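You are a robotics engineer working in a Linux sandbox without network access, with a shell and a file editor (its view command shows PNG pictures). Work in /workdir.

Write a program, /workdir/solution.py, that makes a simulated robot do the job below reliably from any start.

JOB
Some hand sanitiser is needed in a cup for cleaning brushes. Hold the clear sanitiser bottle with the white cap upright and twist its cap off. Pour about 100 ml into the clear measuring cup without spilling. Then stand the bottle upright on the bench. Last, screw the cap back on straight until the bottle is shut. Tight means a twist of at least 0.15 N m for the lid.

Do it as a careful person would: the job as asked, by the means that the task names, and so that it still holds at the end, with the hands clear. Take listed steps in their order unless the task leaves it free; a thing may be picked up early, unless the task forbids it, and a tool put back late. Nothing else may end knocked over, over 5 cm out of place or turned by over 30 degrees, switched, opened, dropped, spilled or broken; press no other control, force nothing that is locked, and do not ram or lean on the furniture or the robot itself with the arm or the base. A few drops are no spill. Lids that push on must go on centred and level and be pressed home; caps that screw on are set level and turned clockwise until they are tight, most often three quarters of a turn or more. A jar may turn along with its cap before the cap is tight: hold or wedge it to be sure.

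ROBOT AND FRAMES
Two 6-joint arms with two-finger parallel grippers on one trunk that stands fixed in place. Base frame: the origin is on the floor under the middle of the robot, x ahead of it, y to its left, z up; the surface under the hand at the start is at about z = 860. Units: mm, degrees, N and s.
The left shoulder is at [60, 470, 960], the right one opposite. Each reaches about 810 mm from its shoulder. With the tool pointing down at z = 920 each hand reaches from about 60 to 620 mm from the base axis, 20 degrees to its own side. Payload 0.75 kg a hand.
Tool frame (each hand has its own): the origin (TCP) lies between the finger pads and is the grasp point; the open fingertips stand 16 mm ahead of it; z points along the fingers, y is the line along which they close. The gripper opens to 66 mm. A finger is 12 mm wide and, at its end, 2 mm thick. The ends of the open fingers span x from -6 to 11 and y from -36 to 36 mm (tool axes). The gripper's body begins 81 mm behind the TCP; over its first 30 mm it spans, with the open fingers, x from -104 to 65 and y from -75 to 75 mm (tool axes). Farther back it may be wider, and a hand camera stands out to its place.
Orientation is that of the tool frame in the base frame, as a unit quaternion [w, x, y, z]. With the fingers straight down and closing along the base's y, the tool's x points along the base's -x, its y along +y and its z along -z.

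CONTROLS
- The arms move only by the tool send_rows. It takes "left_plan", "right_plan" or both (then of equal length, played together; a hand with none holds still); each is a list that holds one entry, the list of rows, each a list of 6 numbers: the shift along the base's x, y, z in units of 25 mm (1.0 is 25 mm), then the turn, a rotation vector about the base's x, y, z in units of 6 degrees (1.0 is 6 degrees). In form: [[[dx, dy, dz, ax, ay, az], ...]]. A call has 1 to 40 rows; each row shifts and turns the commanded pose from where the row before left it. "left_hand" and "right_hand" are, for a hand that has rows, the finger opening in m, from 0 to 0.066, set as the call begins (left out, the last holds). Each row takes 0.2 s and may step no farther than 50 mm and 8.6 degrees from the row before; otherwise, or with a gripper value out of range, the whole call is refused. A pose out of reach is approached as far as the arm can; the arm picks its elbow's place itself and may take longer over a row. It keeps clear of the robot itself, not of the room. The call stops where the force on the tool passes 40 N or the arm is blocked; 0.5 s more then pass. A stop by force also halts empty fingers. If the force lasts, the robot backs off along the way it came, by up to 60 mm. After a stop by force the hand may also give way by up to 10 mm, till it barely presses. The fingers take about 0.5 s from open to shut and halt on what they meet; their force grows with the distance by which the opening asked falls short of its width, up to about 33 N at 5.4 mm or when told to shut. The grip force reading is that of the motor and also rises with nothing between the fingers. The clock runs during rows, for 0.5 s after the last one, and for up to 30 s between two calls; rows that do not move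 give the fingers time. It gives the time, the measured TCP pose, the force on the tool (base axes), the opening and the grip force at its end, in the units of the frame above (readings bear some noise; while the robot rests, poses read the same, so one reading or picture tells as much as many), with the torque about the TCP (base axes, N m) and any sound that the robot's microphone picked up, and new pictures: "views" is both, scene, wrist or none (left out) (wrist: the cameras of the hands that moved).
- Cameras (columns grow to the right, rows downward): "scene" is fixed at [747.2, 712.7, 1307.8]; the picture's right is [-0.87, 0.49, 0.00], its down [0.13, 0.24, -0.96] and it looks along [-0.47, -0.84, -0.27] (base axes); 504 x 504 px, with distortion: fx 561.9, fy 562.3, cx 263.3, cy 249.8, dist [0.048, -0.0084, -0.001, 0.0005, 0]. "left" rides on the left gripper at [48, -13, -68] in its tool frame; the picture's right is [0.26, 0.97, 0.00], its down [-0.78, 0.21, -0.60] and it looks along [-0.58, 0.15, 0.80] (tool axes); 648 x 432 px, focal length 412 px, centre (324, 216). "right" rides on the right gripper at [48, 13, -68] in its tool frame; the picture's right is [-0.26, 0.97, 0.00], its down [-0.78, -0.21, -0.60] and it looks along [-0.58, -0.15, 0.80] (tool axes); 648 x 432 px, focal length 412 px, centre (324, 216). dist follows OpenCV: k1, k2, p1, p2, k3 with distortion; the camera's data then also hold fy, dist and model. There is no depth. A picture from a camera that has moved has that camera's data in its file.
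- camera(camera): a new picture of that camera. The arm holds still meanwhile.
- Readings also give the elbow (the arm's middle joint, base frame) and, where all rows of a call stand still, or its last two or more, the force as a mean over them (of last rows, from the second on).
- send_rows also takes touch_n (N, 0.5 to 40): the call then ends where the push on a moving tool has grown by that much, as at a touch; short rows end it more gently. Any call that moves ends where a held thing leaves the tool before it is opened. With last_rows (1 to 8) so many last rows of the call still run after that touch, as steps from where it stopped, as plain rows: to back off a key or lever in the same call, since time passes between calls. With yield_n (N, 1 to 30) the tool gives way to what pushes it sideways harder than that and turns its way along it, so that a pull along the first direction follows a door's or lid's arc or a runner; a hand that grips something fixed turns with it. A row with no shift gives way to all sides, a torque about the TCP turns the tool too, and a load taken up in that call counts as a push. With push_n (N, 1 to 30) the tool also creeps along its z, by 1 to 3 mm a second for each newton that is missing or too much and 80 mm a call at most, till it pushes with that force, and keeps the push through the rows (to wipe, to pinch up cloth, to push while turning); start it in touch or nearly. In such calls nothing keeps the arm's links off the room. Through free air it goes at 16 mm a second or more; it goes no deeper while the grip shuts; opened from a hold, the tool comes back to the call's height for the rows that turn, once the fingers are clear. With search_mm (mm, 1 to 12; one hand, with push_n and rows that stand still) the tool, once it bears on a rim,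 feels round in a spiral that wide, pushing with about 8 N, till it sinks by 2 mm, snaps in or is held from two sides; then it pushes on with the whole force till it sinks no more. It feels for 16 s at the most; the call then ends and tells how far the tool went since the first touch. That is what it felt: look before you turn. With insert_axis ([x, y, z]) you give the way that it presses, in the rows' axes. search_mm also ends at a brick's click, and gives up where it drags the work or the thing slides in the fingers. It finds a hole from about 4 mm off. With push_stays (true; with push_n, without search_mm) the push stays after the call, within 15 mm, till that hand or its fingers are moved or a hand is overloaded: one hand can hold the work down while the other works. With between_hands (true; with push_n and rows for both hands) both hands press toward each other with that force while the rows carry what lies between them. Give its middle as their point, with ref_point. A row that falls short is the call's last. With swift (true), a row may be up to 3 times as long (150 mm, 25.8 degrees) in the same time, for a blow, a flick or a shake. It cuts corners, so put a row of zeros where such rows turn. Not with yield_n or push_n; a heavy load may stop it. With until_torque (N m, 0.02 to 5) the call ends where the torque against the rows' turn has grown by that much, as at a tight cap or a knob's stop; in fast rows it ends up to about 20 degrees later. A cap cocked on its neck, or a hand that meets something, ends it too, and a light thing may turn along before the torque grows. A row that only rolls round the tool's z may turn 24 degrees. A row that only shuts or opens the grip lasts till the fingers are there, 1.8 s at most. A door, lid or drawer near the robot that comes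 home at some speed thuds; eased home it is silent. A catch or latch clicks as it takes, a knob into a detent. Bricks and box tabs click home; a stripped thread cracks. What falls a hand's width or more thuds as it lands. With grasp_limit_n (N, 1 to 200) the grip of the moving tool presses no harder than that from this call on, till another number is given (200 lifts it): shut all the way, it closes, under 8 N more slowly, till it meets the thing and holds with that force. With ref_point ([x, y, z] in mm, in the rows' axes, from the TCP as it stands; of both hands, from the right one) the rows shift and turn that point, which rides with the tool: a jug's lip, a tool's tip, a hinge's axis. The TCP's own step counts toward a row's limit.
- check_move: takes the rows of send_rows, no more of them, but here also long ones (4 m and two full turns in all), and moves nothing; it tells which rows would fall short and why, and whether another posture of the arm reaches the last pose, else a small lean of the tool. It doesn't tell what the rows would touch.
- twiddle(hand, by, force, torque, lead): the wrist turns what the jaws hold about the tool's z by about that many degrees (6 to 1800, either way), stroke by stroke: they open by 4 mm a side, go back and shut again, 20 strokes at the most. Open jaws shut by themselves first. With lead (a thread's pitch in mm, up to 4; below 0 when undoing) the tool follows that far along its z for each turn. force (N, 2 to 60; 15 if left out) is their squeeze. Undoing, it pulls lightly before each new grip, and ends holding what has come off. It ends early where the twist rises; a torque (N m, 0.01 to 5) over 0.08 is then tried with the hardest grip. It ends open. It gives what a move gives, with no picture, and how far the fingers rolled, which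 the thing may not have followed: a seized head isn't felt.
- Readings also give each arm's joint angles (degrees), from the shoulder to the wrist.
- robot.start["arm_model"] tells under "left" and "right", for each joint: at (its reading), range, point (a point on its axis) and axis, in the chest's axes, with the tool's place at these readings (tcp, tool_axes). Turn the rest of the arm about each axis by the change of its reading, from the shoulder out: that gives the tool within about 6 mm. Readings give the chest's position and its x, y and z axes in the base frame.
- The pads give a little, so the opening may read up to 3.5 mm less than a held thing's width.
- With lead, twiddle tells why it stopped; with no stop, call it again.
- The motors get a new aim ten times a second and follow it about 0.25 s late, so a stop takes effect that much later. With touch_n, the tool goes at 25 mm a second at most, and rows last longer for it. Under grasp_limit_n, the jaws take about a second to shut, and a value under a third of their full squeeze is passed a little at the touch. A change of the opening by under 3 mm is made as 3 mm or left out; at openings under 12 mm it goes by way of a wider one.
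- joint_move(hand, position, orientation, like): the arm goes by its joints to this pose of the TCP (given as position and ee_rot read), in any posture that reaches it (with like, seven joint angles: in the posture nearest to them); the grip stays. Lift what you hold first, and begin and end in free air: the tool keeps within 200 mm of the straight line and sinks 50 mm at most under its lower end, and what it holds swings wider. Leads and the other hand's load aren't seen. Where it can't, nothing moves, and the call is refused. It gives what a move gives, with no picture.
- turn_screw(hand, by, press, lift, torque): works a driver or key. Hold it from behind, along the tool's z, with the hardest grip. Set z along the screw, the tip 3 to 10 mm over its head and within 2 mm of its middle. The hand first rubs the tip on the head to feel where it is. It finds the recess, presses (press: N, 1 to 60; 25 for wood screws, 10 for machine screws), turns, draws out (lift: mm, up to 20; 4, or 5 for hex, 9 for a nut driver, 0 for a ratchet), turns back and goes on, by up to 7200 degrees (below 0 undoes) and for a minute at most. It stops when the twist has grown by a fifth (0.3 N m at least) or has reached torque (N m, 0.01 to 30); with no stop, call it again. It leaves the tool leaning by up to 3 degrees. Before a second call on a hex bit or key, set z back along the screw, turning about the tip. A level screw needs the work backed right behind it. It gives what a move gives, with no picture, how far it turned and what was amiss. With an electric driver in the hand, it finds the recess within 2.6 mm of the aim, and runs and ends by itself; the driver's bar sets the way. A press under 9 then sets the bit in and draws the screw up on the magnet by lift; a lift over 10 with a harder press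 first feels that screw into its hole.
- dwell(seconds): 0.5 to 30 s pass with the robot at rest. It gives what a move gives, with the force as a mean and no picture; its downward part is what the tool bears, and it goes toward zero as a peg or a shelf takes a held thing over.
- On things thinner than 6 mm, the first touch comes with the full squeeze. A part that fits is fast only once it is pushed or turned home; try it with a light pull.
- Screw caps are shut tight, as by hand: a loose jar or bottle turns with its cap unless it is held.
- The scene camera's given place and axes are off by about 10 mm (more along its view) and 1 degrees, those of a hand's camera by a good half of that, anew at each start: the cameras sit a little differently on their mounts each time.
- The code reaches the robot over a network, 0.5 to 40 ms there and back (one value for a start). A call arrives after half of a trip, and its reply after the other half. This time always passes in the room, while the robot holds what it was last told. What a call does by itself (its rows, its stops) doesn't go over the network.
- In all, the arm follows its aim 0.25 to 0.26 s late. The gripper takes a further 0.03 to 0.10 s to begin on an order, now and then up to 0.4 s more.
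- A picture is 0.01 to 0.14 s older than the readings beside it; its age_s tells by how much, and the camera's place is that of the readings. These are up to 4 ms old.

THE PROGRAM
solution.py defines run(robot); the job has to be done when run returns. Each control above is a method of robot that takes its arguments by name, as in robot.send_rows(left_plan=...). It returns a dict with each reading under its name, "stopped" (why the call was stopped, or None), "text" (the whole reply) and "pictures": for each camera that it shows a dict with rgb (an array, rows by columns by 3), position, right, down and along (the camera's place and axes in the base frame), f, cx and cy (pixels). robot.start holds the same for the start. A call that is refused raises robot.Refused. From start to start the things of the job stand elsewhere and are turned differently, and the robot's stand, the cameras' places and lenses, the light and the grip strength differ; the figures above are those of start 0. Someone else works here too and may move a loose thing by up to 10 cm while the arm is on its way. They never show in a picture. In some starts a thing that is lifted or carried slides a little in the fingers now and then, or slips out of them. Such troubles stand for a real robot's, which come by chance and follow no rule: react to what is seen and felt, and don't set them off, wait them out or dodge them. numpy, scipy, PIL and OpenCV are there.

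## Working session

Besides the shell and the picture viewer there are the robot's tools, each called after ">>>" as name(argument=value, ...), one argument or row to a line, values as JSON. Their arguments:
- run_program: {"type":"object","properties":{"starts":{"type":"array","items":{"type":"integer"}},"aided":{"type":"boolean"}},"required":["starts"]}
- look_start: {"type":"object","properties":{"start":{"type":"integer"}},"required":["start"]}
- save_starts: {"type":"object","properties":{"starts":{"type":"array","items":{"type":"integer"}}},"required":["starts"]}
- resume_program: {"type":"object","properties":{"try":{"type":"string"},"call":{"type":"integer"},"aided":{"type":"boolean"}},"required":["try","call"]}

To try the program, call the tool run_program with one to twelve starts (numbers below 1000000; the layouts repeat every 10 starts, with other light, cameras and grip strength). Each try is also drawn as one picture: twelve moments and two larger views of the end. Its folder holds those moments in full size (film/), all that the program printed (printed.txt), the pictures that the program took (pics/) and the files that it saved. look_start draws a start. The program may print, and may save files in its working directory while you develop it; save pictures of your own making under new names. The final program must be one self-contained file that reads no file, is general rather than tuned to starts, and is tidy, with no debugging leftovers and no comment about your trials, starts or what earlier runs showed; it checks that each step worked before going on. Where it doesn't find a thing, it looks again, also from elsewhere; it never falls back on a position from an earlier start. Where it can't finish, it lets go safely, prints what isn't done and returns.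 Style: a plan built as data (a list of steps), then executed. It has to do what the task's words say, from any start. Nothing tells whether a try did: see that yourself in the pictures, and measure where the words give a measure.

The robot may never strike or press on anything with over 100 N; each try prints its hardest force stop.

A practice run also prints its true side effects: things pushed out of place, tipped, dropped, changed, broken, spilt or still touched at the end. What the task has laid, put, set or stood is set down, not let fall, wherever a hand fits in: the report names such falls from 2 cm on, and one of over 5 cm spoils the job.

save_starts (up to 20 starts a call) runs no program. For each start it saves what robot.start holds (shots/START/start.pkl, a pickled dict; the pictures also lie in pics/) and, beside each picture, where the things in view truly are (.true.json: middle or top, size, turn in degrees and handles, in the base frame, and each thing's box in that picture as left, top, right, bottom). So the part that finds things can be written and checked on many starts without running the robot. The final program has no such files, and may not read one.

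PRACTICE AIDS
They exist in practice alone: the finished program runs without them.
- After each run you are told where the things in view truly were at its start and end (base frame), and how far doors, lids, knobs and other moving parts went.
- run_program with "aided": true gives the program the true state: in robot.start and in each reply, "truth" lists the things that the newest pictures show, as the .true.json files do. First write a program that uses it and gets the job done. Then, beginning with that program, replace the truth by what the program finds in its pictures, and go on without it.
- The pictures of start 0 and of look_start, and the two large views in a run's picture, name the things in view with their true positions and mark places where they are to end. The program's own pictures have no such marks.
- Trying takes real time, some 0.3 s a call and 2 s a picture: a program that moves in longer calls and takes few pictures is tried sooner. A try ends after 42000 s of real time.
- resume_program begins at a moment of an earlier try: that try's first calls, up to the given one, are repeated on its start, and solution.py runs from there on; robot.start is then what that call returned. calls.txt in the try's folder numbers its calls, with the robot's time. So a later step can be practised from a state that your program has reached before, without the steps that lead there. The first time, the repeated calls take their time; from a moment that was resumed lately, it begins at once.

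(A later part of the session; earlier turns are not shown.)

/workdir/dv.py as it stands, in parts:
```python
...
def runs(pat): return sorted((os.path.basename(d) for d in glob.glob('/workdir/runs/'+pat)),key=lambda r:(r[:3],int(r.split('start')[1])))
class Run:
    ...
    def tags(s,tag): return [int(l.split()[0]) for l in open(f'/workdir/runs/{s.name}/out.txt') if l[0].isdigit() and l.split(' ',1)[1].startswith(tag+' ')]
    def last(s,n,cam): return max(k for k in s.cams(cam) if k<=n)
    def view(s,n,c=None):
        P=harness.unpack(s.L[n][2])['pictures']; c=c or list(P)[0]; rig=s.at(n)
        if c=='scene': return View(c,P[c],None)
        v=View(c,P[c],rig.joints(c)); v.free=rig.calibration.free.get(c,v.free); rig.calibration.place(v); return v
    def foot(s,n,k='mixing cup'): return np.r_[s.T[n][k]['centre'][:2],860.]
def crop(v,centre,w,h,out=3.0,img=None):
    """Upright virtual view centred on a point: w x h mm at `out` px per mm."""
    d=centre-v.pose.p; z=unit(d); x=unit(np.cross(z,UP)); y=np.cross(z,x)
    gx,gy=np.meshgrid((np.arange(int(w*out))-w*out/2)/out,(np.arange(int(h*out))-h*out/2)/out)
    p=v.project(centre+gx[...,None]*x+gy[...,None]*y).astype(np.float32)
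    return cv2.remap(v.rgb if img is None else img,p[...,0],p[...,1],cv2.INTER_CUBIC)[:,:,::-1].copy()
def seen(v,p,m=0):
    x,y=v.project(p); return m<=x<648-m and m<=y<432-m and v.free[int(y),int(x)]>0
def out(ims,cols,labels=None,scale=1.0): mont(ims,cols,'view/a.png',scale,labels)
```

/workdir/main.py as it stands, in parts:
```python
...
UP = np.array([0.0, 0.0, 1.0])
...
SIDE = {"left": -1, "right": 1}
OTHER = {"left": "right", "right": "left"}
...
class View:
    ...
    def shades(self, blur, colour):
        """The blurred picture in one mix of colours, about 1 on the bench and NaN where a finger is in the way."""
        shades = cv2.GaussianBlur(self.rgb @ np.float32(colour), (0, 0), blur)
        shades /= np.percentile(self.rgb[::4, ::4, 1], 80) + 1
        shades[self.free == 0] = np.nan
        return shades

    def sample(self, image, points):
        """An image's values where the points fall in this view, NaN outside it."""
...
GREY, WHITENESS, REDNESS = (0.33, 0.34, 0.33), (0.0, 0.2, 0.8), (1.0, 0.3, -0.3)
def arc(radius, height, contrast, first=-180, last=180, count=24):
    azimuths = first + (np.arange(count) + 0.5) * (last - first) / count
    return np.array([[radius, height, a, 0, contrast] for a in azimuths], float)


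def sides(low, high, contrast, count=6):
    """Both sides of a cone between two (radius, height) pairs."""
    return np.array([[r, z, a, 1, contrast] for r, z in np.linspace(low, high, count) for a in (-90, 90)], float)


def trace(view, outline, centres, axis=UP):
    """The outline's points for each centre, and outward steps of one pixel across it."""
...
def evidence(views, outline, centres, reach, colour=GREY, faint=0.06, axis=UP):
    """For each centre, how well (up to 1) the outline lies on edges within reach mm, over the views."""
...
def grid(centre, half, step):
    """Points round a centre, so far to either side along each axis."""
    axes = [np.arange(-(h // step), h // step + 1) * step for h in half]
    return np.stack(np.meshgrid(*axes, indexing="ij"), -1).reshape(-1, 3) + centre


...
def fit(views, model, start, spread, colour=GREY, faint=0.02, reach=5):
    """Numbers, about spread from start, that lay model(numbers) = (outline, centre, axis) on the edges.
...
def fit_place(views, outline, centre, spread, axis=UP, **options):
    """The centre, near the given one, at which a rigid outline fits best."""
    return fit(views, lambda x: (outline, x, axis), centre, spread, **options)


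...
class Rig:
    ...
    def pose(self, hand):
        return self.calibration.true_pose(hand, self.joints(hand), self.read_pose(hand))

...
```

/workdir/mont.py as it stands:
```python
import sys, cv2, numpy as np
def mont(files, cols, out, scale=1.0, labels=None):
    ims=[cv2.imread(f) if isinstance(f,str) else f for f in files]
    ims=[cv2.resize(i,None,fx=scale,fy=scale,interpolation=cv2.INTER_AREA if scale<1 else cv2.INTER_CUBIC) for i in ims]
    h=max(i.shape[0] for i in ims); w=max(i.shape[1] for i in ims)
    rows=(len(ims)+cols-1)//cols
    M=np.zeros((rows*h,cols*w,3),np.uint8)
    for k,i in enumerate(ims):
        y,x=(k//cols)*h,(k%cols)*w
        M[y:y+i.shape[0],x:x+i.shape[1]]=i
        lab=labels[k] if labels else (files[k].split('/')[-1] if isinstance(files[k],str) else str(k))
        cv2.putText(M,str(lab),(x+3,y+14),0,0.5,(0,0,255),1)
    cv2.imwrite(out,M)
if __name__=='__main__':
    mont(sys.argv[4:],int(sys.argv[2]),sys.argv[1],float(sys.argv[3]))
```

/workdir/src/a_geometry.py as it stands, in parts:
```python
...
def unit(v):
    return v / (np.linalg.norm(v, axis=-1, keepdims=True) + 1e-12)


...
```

```bash
cd /workdir && cat > t9.py <<'E'
from dv import *
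T=arc(13.5,0,1)
def top_of(views,guess,sp=(5,5,5)):
    G=grid(guess,[12,12,0],1.5); top=G[np.argmax(evidence(views,T,G,1.5,WHITENESS,0.08))]
    return fit_place(views,T,top,sp,colour=WHITENESS)
for r in runs('007_*'):
    R=Run(r); B=R.foot(18,'sanitiser bottle'); top,_=top_of(R.survey,B+UP*181); o=top-B-UP*181
    print(r[-2:],'all',o,*['%s %s %.2f'%(h,x[0]-top,x[1]) for h in SIDE for x in [top_of([v for v in R.survey if v.hand==h],top)]])
    for tag in('pre','above cap','cap left','over cap','end'):
        for n in R.tags(tag)[:1]:
            for h in SIDE:
                k=R.last(n,h)
                if k<n-2: continue
                v=R.view(k,h); g=np.array(R.T[n]['lid']['centre'])+UP*8+o
                if seen(v,g,10):
                    x,s=top_of([v],g,(5,5,0.1)); x2,s2=top_of([v],g); print('    ',tag,h,x-g,'%.2f'%s,x2-g,'%.2f'%s2,'dist %.0f'%np.linalg.norm(g-v.pose.p))
E
python t9.py
```

```text
t0 all [-3.2  2.4 -0. ] left [ 0.8 -0.1 -0. ] 1.00 right [-0.4 -0.3  0.1] 1.00
     pre left [-3.  -0.7 -0. ] 0.54 [-7.5  1.1 -4.5] 0.62 dist 204
     above cap left [-6.8  8.9  0. ] 0.00 [-6.7  8.7  0.4] 0.00 dist 146
     above cap right [ 0.9  0.6 -0. ] 1.00 [ 0.8  0.3 -0.7] 1.00 dist 110
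     cap left right [2.  0.7 0. ] 1.00 [2.2 0.7 0.6] 1.00 dist 145
     over cap right [2.2 0.7 0. ] 1.00 [2.3 0.7 0.2] 1.00 dist 113
     end left [-7.5  7.3 -0. ] 0.37 [-7.8  7.5 -0.8] 0.25 dist 147
     end right [ 1.5 -2.   0. ] 1.00 [ 1.4 -1.6  1.1] 1.00 dist 142
t1 all [ 4.7 -2.9 -4.5] left [-1.2  1.5  0.7] 1.00 right [ 0.4  0.2 -0.2] 1.00
     pre right [-2.  -0.5 -0. ] 0.61 [-5.4 -2.6 -3.6] 0.65 dist 207
     above cap left [-0.8  1.9  0. ] 0.92 [-0.1  1.7  1.7] 1.00 dist 113
     above cap right [ -8.6 -10.7   0. ] 0.33 [ -8.3 -10.5   0.6] 0.33 dist 148
     end left [  5.8 -10.2  -0. ] 0.17 [  5.8 -10.1  -0.3] 0.17 dist 315
t2 all [-7.   0.4  0.2] left [-12. -12.   0.] 0.00 right [-0.  0.  0.] 0.98
     pre right [-2.  -1.1 -0. ] 0.58 [-6.  -3.1 -4.2] 0.58 dist 208
t3 all [-4.  -2.8 -1.1] left [ 0.5 -0.6 -0.5] 1.00 right [-0.3 -0.3  0.2] 1.00
     pre right [-0.1 -0.1 -0. ] 0.58 [-0.2 -0.4 -0.2] 0.58 dist 184
     above cap left [-1.5 -1.4 -0. ] 1.00 [-1.8 -1.3 -0.7] 1.00 dist 117
t6 all [ 1.6 -6.4  0. ] left [-0.4  0.5  0.3] 1.00 right [ 0.3  0.2 -0.2] 1.00
     pre left [-0.5 -0.1 -0. ] 0.61 [-2.6  2.3 -2.9] 0.59 dist 192
     above cap left [-14.    5.7   0. ] 0.38 [-14.6   5.    0.6] 0.33 dist 134
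     above cap right [-0.8  1.9 -0. ] 1.00 [-1.1  1.4 -1. ] 1.00 dist 118
     cap left right [-4.9  1.3  0. ] 1.00 [-4.8  1.3  0.2] 1.00 dist 148
     over cap right [-4.7  1.4  0. ] 1.00 [-4.7  1.4  0.1] 1.00 dist 115
     end right [-0.6  3.7 -0. ] 0.96 [-0.1  3.8 -1.4] 0.96 dist 160
t7 all [ 5.9  0.5 -1.2] left [-2.4  1.7  0.4] 0.98 right [ 0.1  0.1 -0. ] 0.99
     pre right [-4.8 -5.2  0. ] 0.33 [-4.5 -3.7  1.4] 0.52 dist 208
     above cap left [-3.4 -0.4  0. ] 1.00 [-3.3 -0.4  0.1] 1.00 dist 118
     above cap right [ -3.2 -13.1   0. ] 0.33 [ -3.  -13.    0.3] 0.44 dist 147
```

```bash
cd /workdir && cat > t10.py <<'E'
from dv import *
import warnings; warnings.simplefilter('ignore')
ims=[]
xs,ys=np.arange(900,150,-3.),np.arange(680,-680,-3.)
G=np.stack(np.meshgrid(xs,ys,[860.],indexing='ij'),-1)[:,:,0]
for s in range(10,20):
    R=Run('008_start%d'%s); L=[]
    for v in R.survey:
        im=v.rgb.astype(np.float32); im[v.free==0]=np.nan
        o=v.sample(im,G); ref=np.nanmedian(o[(G[...,0]>280)&(G[...,0]<650)],0); L.append(o/ref)
    L=np.array(L); M=np.nanmedian(L,0)
    ims.append(np.clip(np.nan_to_num(M)*200,0,255).astype(np.uint8)[:,:,::-1].copy())
    for x in range(200,901,100): cv2.line(ims[-1],(0,(900-x)//3),(8,(900-x)//3),(0,0,255))
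    for y in range(-600,601,100): cv2.line(ims[-1],((680-y)//3,240),((680-y)//3,250),(0,0,255))
out(ims,3,list(range(10)),1.3)
E
python t10.py
```

```text
(no output)
```

View /workdir/view/a.png

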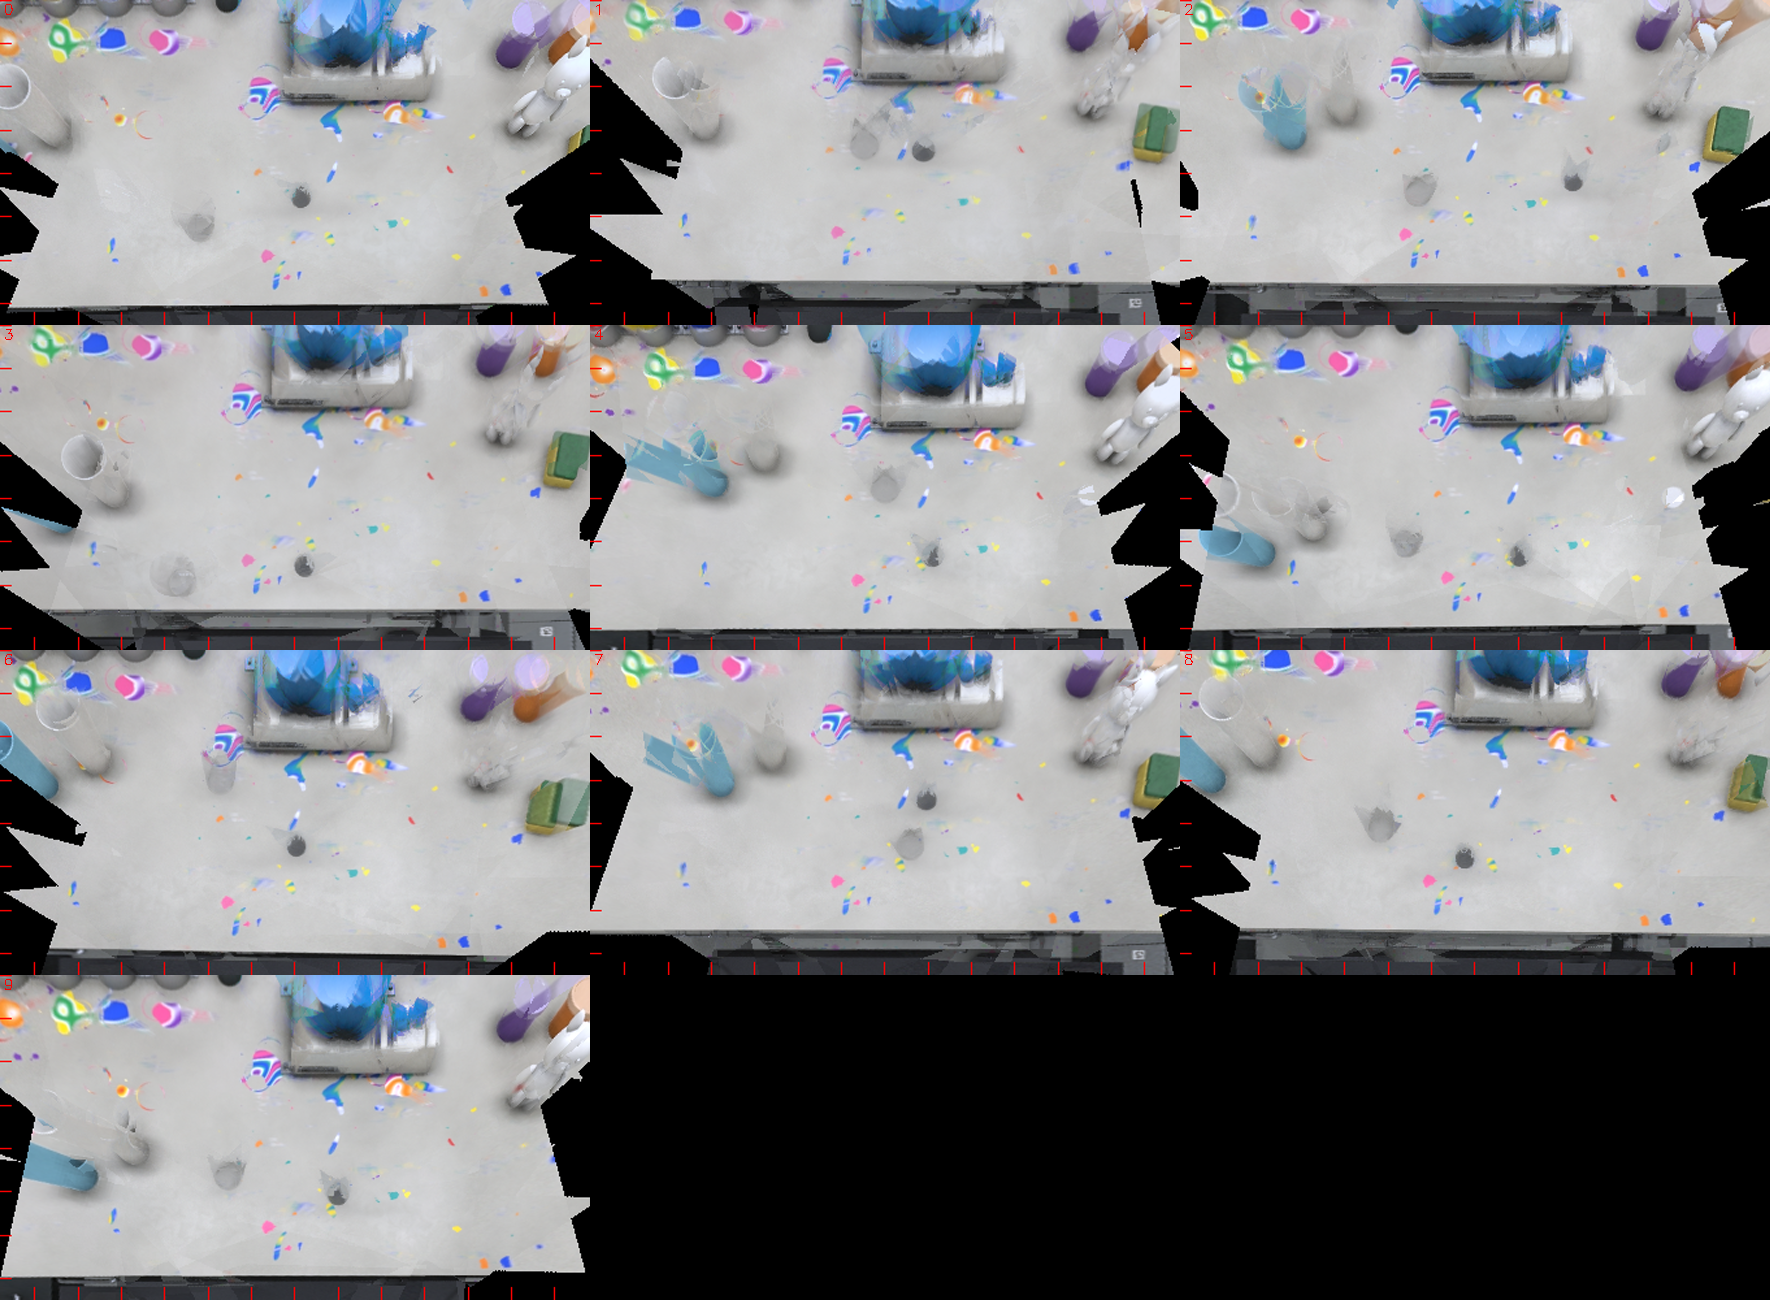

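```bash
cd /workdir && cat > t11.py <<'E'
from dv import *
ims=[];lab=[]
for r in ('007_start0','007_start2','007_start6','007_start3'):
    R=Run(r); n0=R.tags('watch')[0]; C=[h for h in SIDE if R.last(n0,h)==n0][0]
    K=R.foot(n0)
    ns=[R.last(n,C) for n in R.tags('watch')+R.tags('pour')[-3:]+R.tags('back')]
    for n in ns:
        v=R.view(n,C); d=K+UP*20-v.pose.p
        ims.append(crop(v,K+UP*55,110,150,3)); lab.append('%s %d dep%.0f d%.0f'%(r[-1],n,math.degrees(math.asin(-unit(d)[2])),np.linalg.norm(d)))
out(ims,5,lab,1.0)
E
python t11.py
```

```text
Traceback (most recent call last):
  File "/workdir/t11.py", line 4, in <module>
    R=Run(r); n0=R.tags('watch')[0]; C=[h for h in SIDE if R.last(n0,h)==n0][0]
                 ~~~~~~~~~~~~~~~^^^
IndexError: list index out of range
```

View /workdir/view/a.png

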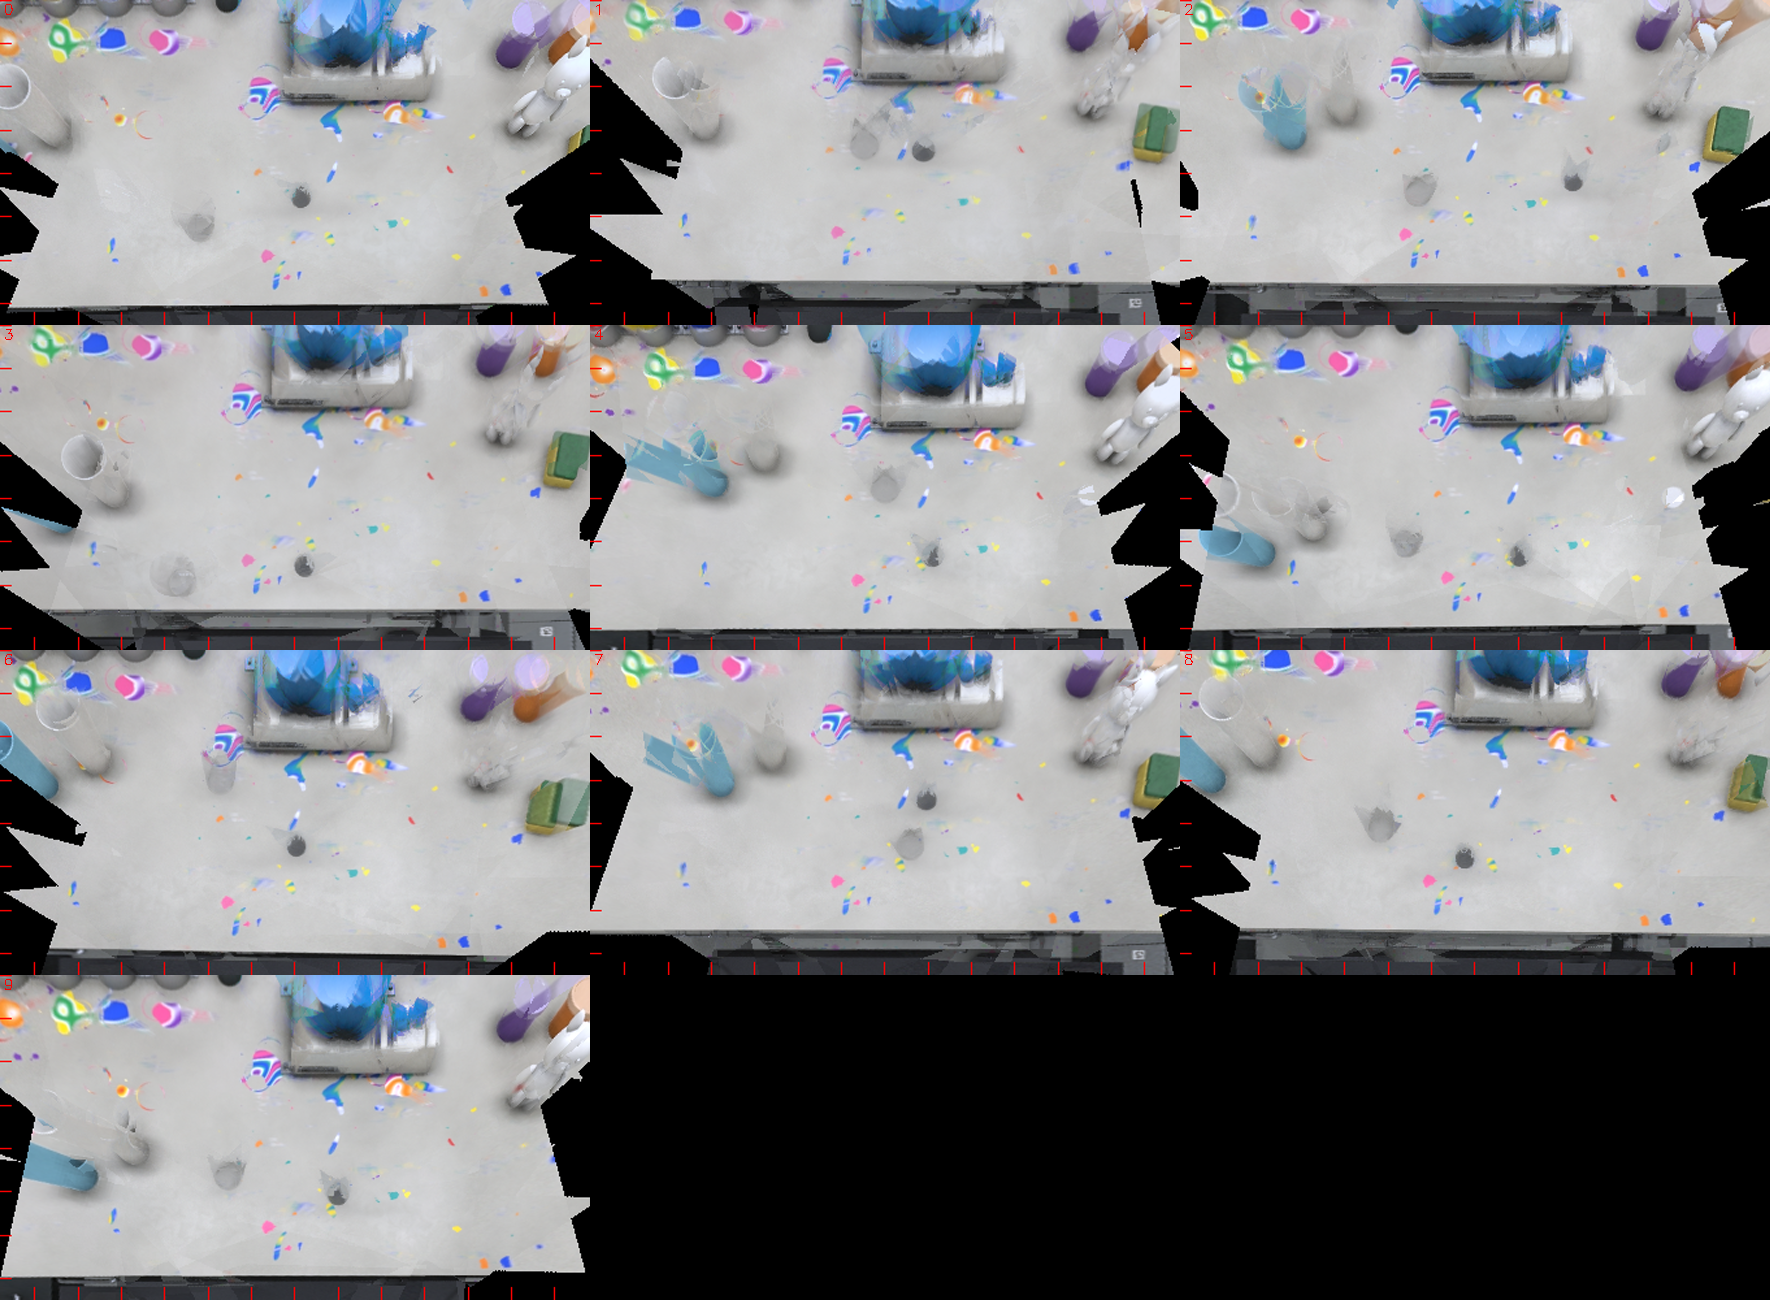

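```bash
cd /workdir && sed -i "s/('007_start0','007_start2','007_start6','007_start3')/('007_start0','007_start6','007_start3')/" t11.py && python t11.py
```

```text
(no output)
```

View /workdir/view/a.png

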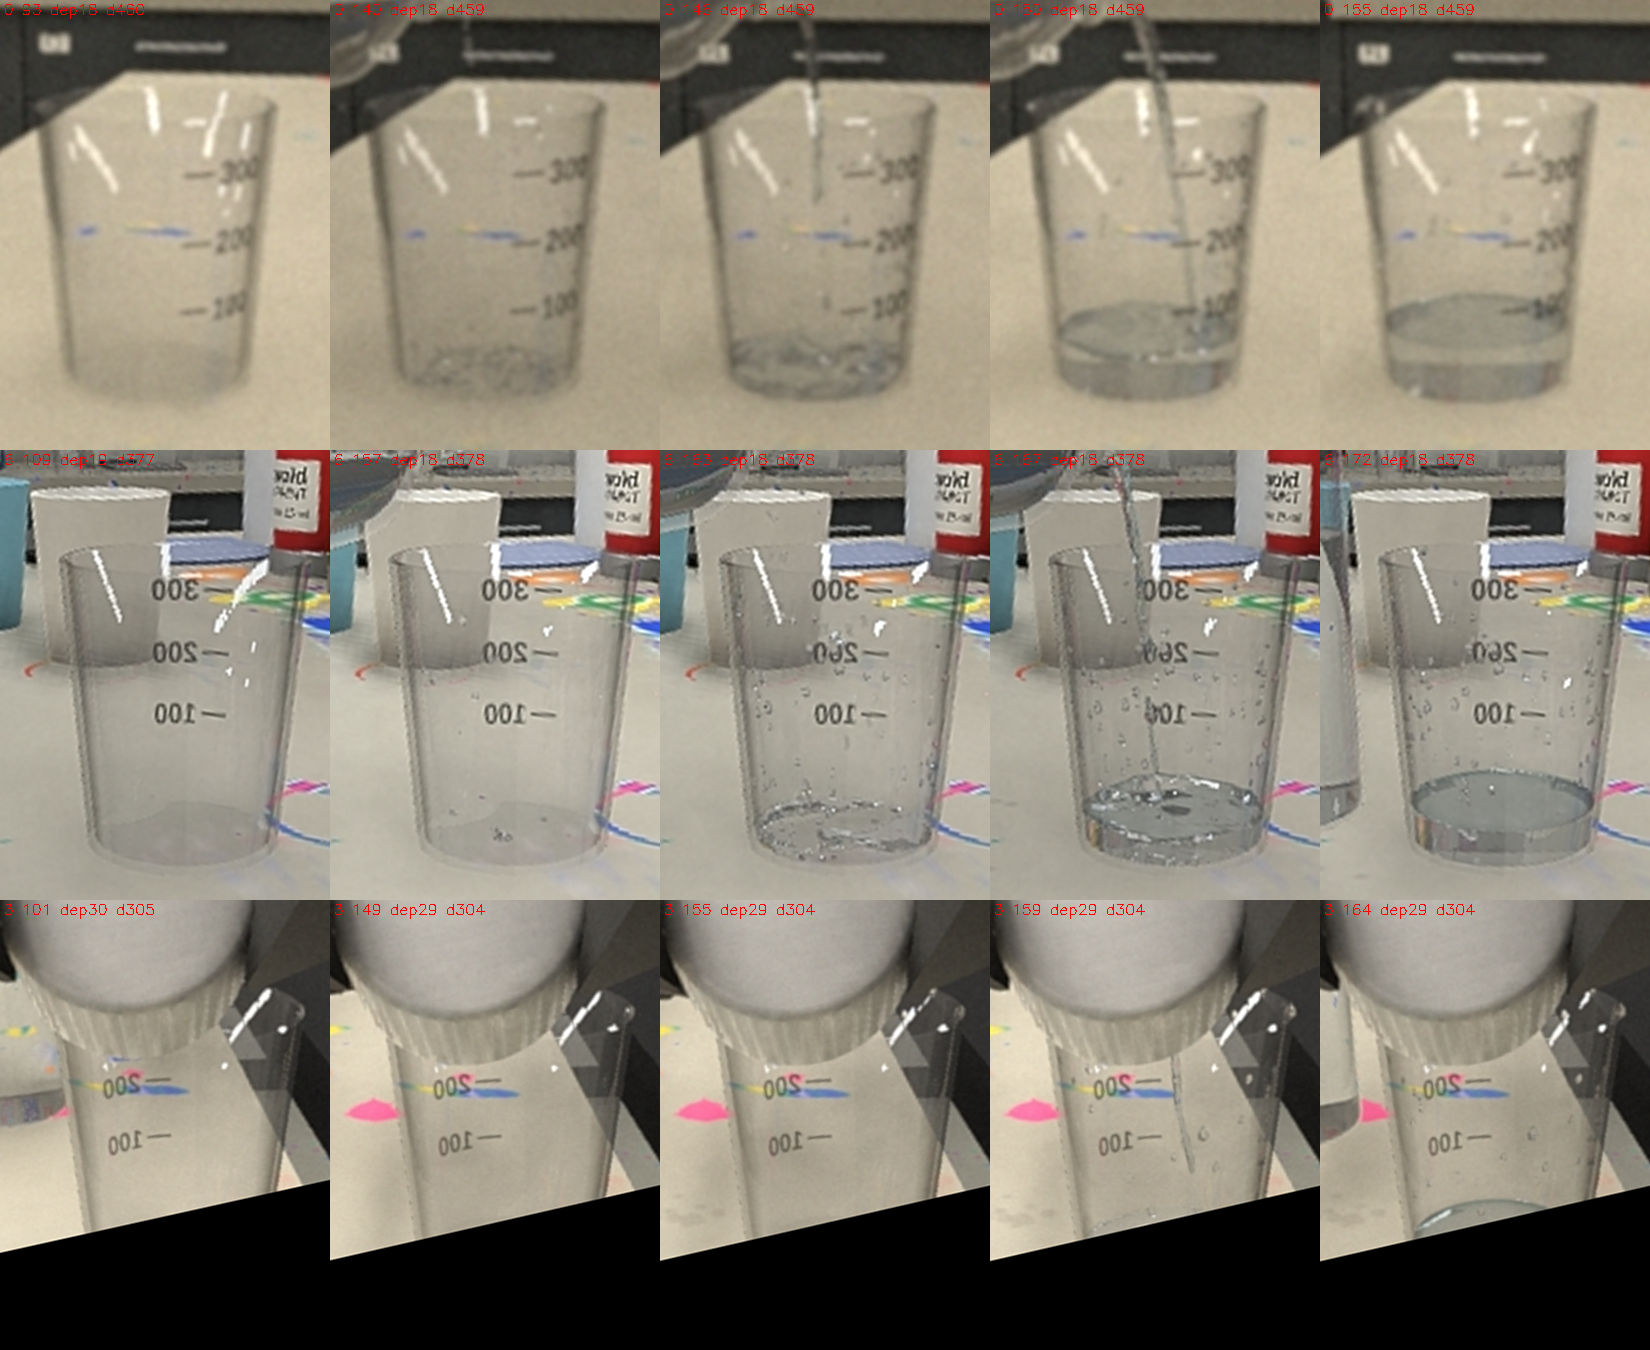

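```bash
cd /workdir && cat > t12.py <<'E'
from dv import *
def cupo(r0,r1,h): return np.r_[sides((r0+(r1-r0)*.15,h*.15),(r0+(r1-r0)*.9,h*.9),-1,10),arc(r1,h,0,count=30),arc(r0,0,-1,-70,70,10)]
ims=[];lab=[]
for r in runs('008_*')[2:]:
    R=Run(r); K=R.foot(18); G=grid(K,[12,12,6],2)
    K1=G[np.argmax(evidence(R.survey,cupo(29,39.5,95),G,2))]
    x,s=fit(R.survey,lambda x:(cupo(*x[3:]),x[:3],UP),[*K1,29,39.5,95],[5,5,5,2,2,2],reach=3)
    print(r[-2:],x[:3]-K,x[3:],'%.2f'%s)
    K1=x[:3]; az,z=np.meshgrid(np.radians(np.arange(0,360,1.)),np.arange(100,0,-0.4)); rr=29+z*10.5/95
    P=K1+np.stack([rr*np.cos(az),rr*np.sin(az),z],-1); L=[]
    for v in R.survey:
        d=v.pose.p-K1
        if seen(v,K1+UP*50,10) and d[2]/np.hypot(*d[:2])<1.8: L.append(v.sample(v.shades(0.5,GREY),P))
    M=np.nanmean(L,0); im=cv2.cvtColor(np.clip((np.nan_to_num(M)-0.5)*450,0,255).astype(np.uint8),cv2.COLOR_GRAY2BGR)
    for h in range(10,100,10): cv2.line(im,(0,int((100-h)/0.4)),(10,int((100-h)/0.4)),(0,0,255))
    D=ndimage.uniform_filter1d(np.nan_to_num(M,nan=.9)-ndimage.uniform_filter1d(np.nan_to_num(M,nan=.9),15,0),16,1).min(1)
    print('     marks',[round(z[(m:=(np.abs(z[:,0]-c)<8)),0][np.argmin(D[m])],1) for c in(35,58,80)])
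    ims.append(im); lab.append(r[-2:])
out(ims,4,lab,1.2)
E
python t12.py 2>&1 | grep -v Warn
```

```text
10 [-4.   2.9  3.6] [32.2 39.5 95.2] 0.81
     marks [np.float64(35.6), np.float64(56.8), np.float64(78.4)]
11 [ 3.3 -2.8 -4.3] [31.5 39.6 95.7] 0.80
     marks [np.float64(38.0), np.float64(59.6), np.float64(77.2)]
12 [-3.3 -1.   0.6] [31.7 39.6 95.8] 0.80
     marks [np.float64(28.0), np.float64(50.4), np.float64(76.8)]
13 [-4.8 -3.6  3. ] [32.5 39.7 93.1] 0.84
     marks [np.float64(32.4), np.float64(56.0), np.float64(77.6)]
14 [-1.4  2.5 -2.6] [31.4 39.4 96.2] 0.81
     marks [np.float64(34.0), np.float64(55.6), np.float64(77.6)]
15 [4.  2.9 2.7] [32.2 39.4 95.2] 0.81
     marks [np.float64(28.0), np.float64(54.4), np.float64(75.2)]
16 [  4.7 -10.3   1.6] [31.5 39.5 95. ] 0.75
     marks [np.float64(35.6), np.float64(57.2), np.float64(79.2)]
17 [ 3.9 -0.8  0.6] [31.7 39.3 95.4] 0.78
     marks [np.float64(35.2), np.float64(56.8), np.float64(78.8)]
18 [ 5.3 -7.1  3.6] [32.  39.5 95.9] 0.82
     marks [np.float64(34.0), np.float64(56.0), np.float64(77.6)]
19 [ 6.7  0.9 -0.9] [31.7 39.6 96.7] 0.77
     marks [np.float64(36.4), np.float64(58.0), np.float64(80.0)]
```

View /workdir/view/a.png

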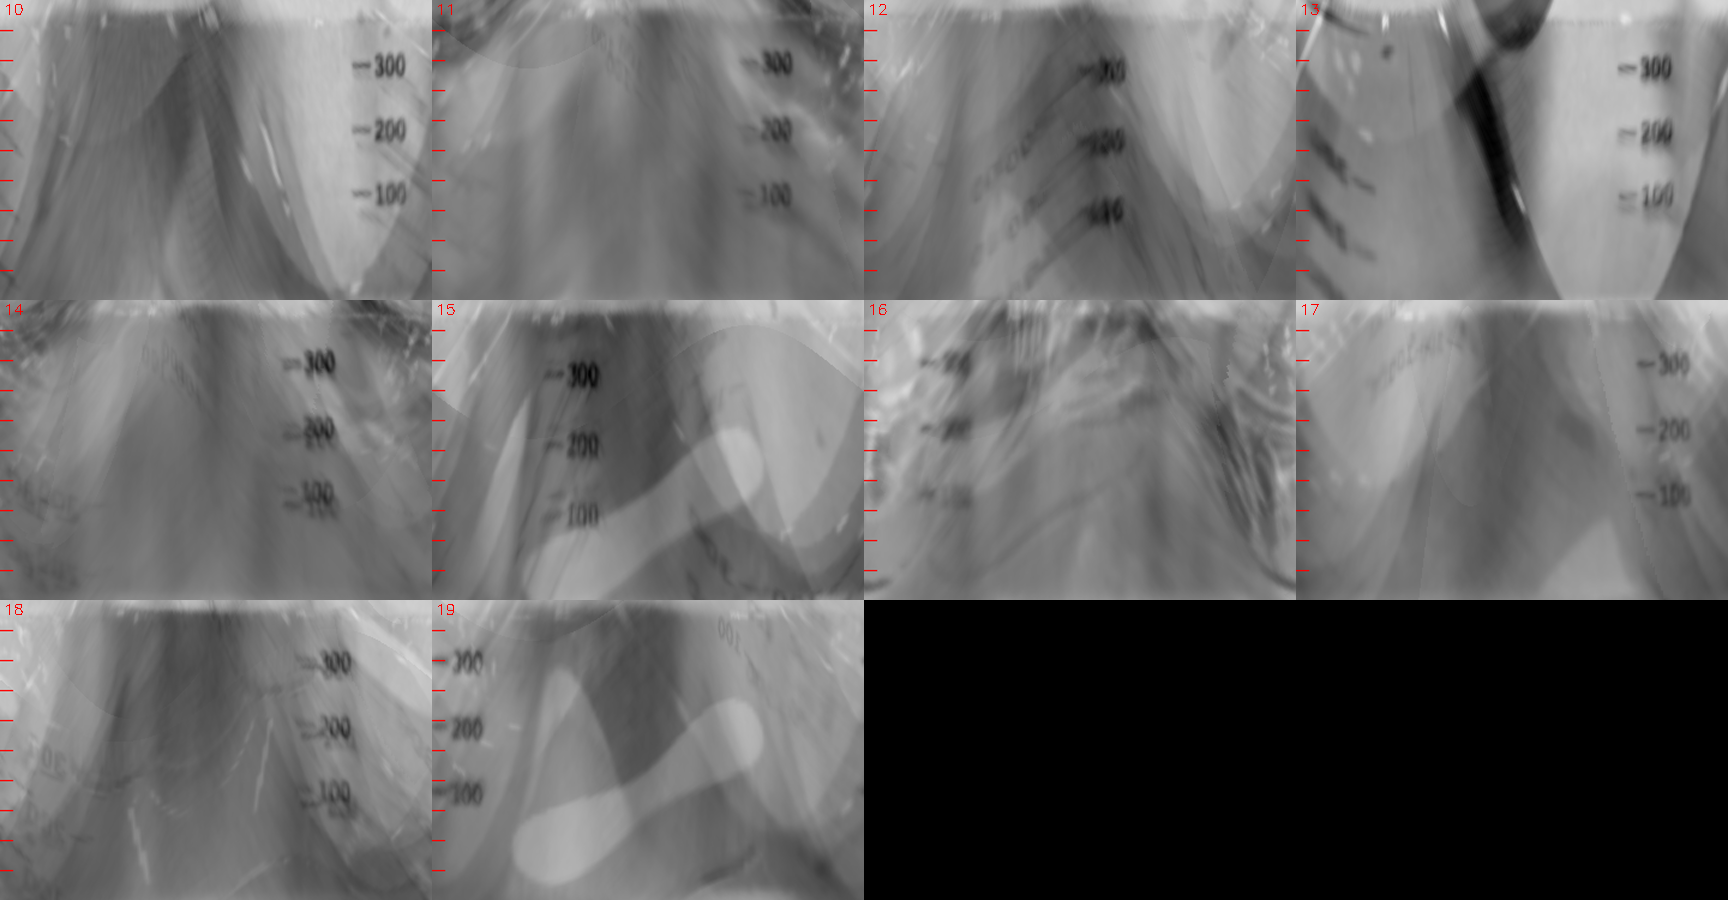

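```bash
cd /workdir && cat >> dv.py <<'E'
def drawn(v,outline,centre,at,w,h,o=3.0,axis=UP,img=None):
    """crop with an outline's points drawn."""
    im=crop(v,at,w,h,o,img); pts=trace(v,outline,centre,axis)[0][0]
    z=unit(at-v.pose.p); x=unit(np.cross(z,UP)); y=np.cross(z,x); d=pts-v.pose.p; d=d/(d@z)[:,None]*np.linalg.norm(at-v.pose.p)
    for a,b in zip(d@x,d@y): cv2.circle(im,(int((a+w/2)*o*16),int((b+h/2)*o*16)),12,(0,0,255),-1,cv2.LINE_AA,4)
    return im
def bench_of(R):
    P=R.cal.points; z=P[(np.abs(P[:,2]-860)<14)&(P[:,0]<750)&(np.abs(P[:,1])<400),2]; return np.median(z)
E
cat > t13.py <<'E'
from dv import *
def cupo(r0,r1,h=95): return np.r_[sides((r0+(r1-r0)*.1,h*.1),(r0+(r1-r0)*.9,h*.9),-1,14),arc(r1,h,0,count=30),arc(r0,0,-1,-70,70,14)]
ims=[];lab=[]
for r in ('007_start0','007_start6'):
    R=Run(r); n0=R.tags('watch')[0]; C=[h for h in SIDE if R.last(n0,h)==n0][0]; K=R.foot(n0); K[2]=bench_of(R)
    v=R.view(n0,C); G=grid(K,[15,15,6],1.5); K1=G[np.argmax(evidence([v],cupo(31.5,39.5),G,1.5))]
    x,s=fit([v],lambda x:(cupo(*x[3:]),x[:3],UP),[*K1,31.5,39.5],[5,5,3,2,.01],reach=3); print(x[:3]-K,x[3:],s)
    ims.append(drawn(v,cupo(*x[3:]),x[:3],x[:3]+UP*50,110,130,5))
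    v=R.view(R.last(R.tags('back')[0],C),C); x,s=fit([v],lambda x:(cupo(*x[3:]),x[:3],UP),x,[5,5,3,2,.01],reach=3); print(x[:3]-K,x[3:],s)
    hs=np.arange(4,50,.5); sc=[evidence([v],arc(30+h*.084,h,-1,count=40),x[None,:3],1.2,REDNESS,0.05)[0] for h in hs]; h=hs[np.argmax(sc)]
    y,s=fit([v],lambda y:(arc(y[1],y[0],-1,count=40),x[:3],UP),[h,31],[3,2],colour=REDNESS,reach=2); print('pool',h,max(sc),y,s)
    ims.append(drawn(v,arc(y[1],y[0],-1,count=40),x[:3],x[:3]+UP*50,110,130,5))
    H=OTHER[C]
    for n in (R.tags('pre')[0],R.tags('end')[-1]):
        v=R.view(R.last(n,H),H); B=R.foot(n,'sanitiser bottle'); ims.append(crop(v,B+UP*110,110,200,3.2))
out(ims,4,None,0.85)
E
python t13.py
```

```text
[-4.7  8.1 -0.9] [32.  39.5] 0.8294864512152142
[-4.8  8.2 -0.4] [31.7 39.5] 0.8147591898838679
pool 18.5 0.8104265956127078 [18.6 32.5] 1.0
[ 6.7 -0.2 -0.2] [32.8 39.5] 0.7822819385263655
[ 6.1 -0.5 -0.1] [33.1 39.5] 0.7231294496191872
pool 10.5 0.6110455131348091 [10.8 31.7] 0.8529531031847
```

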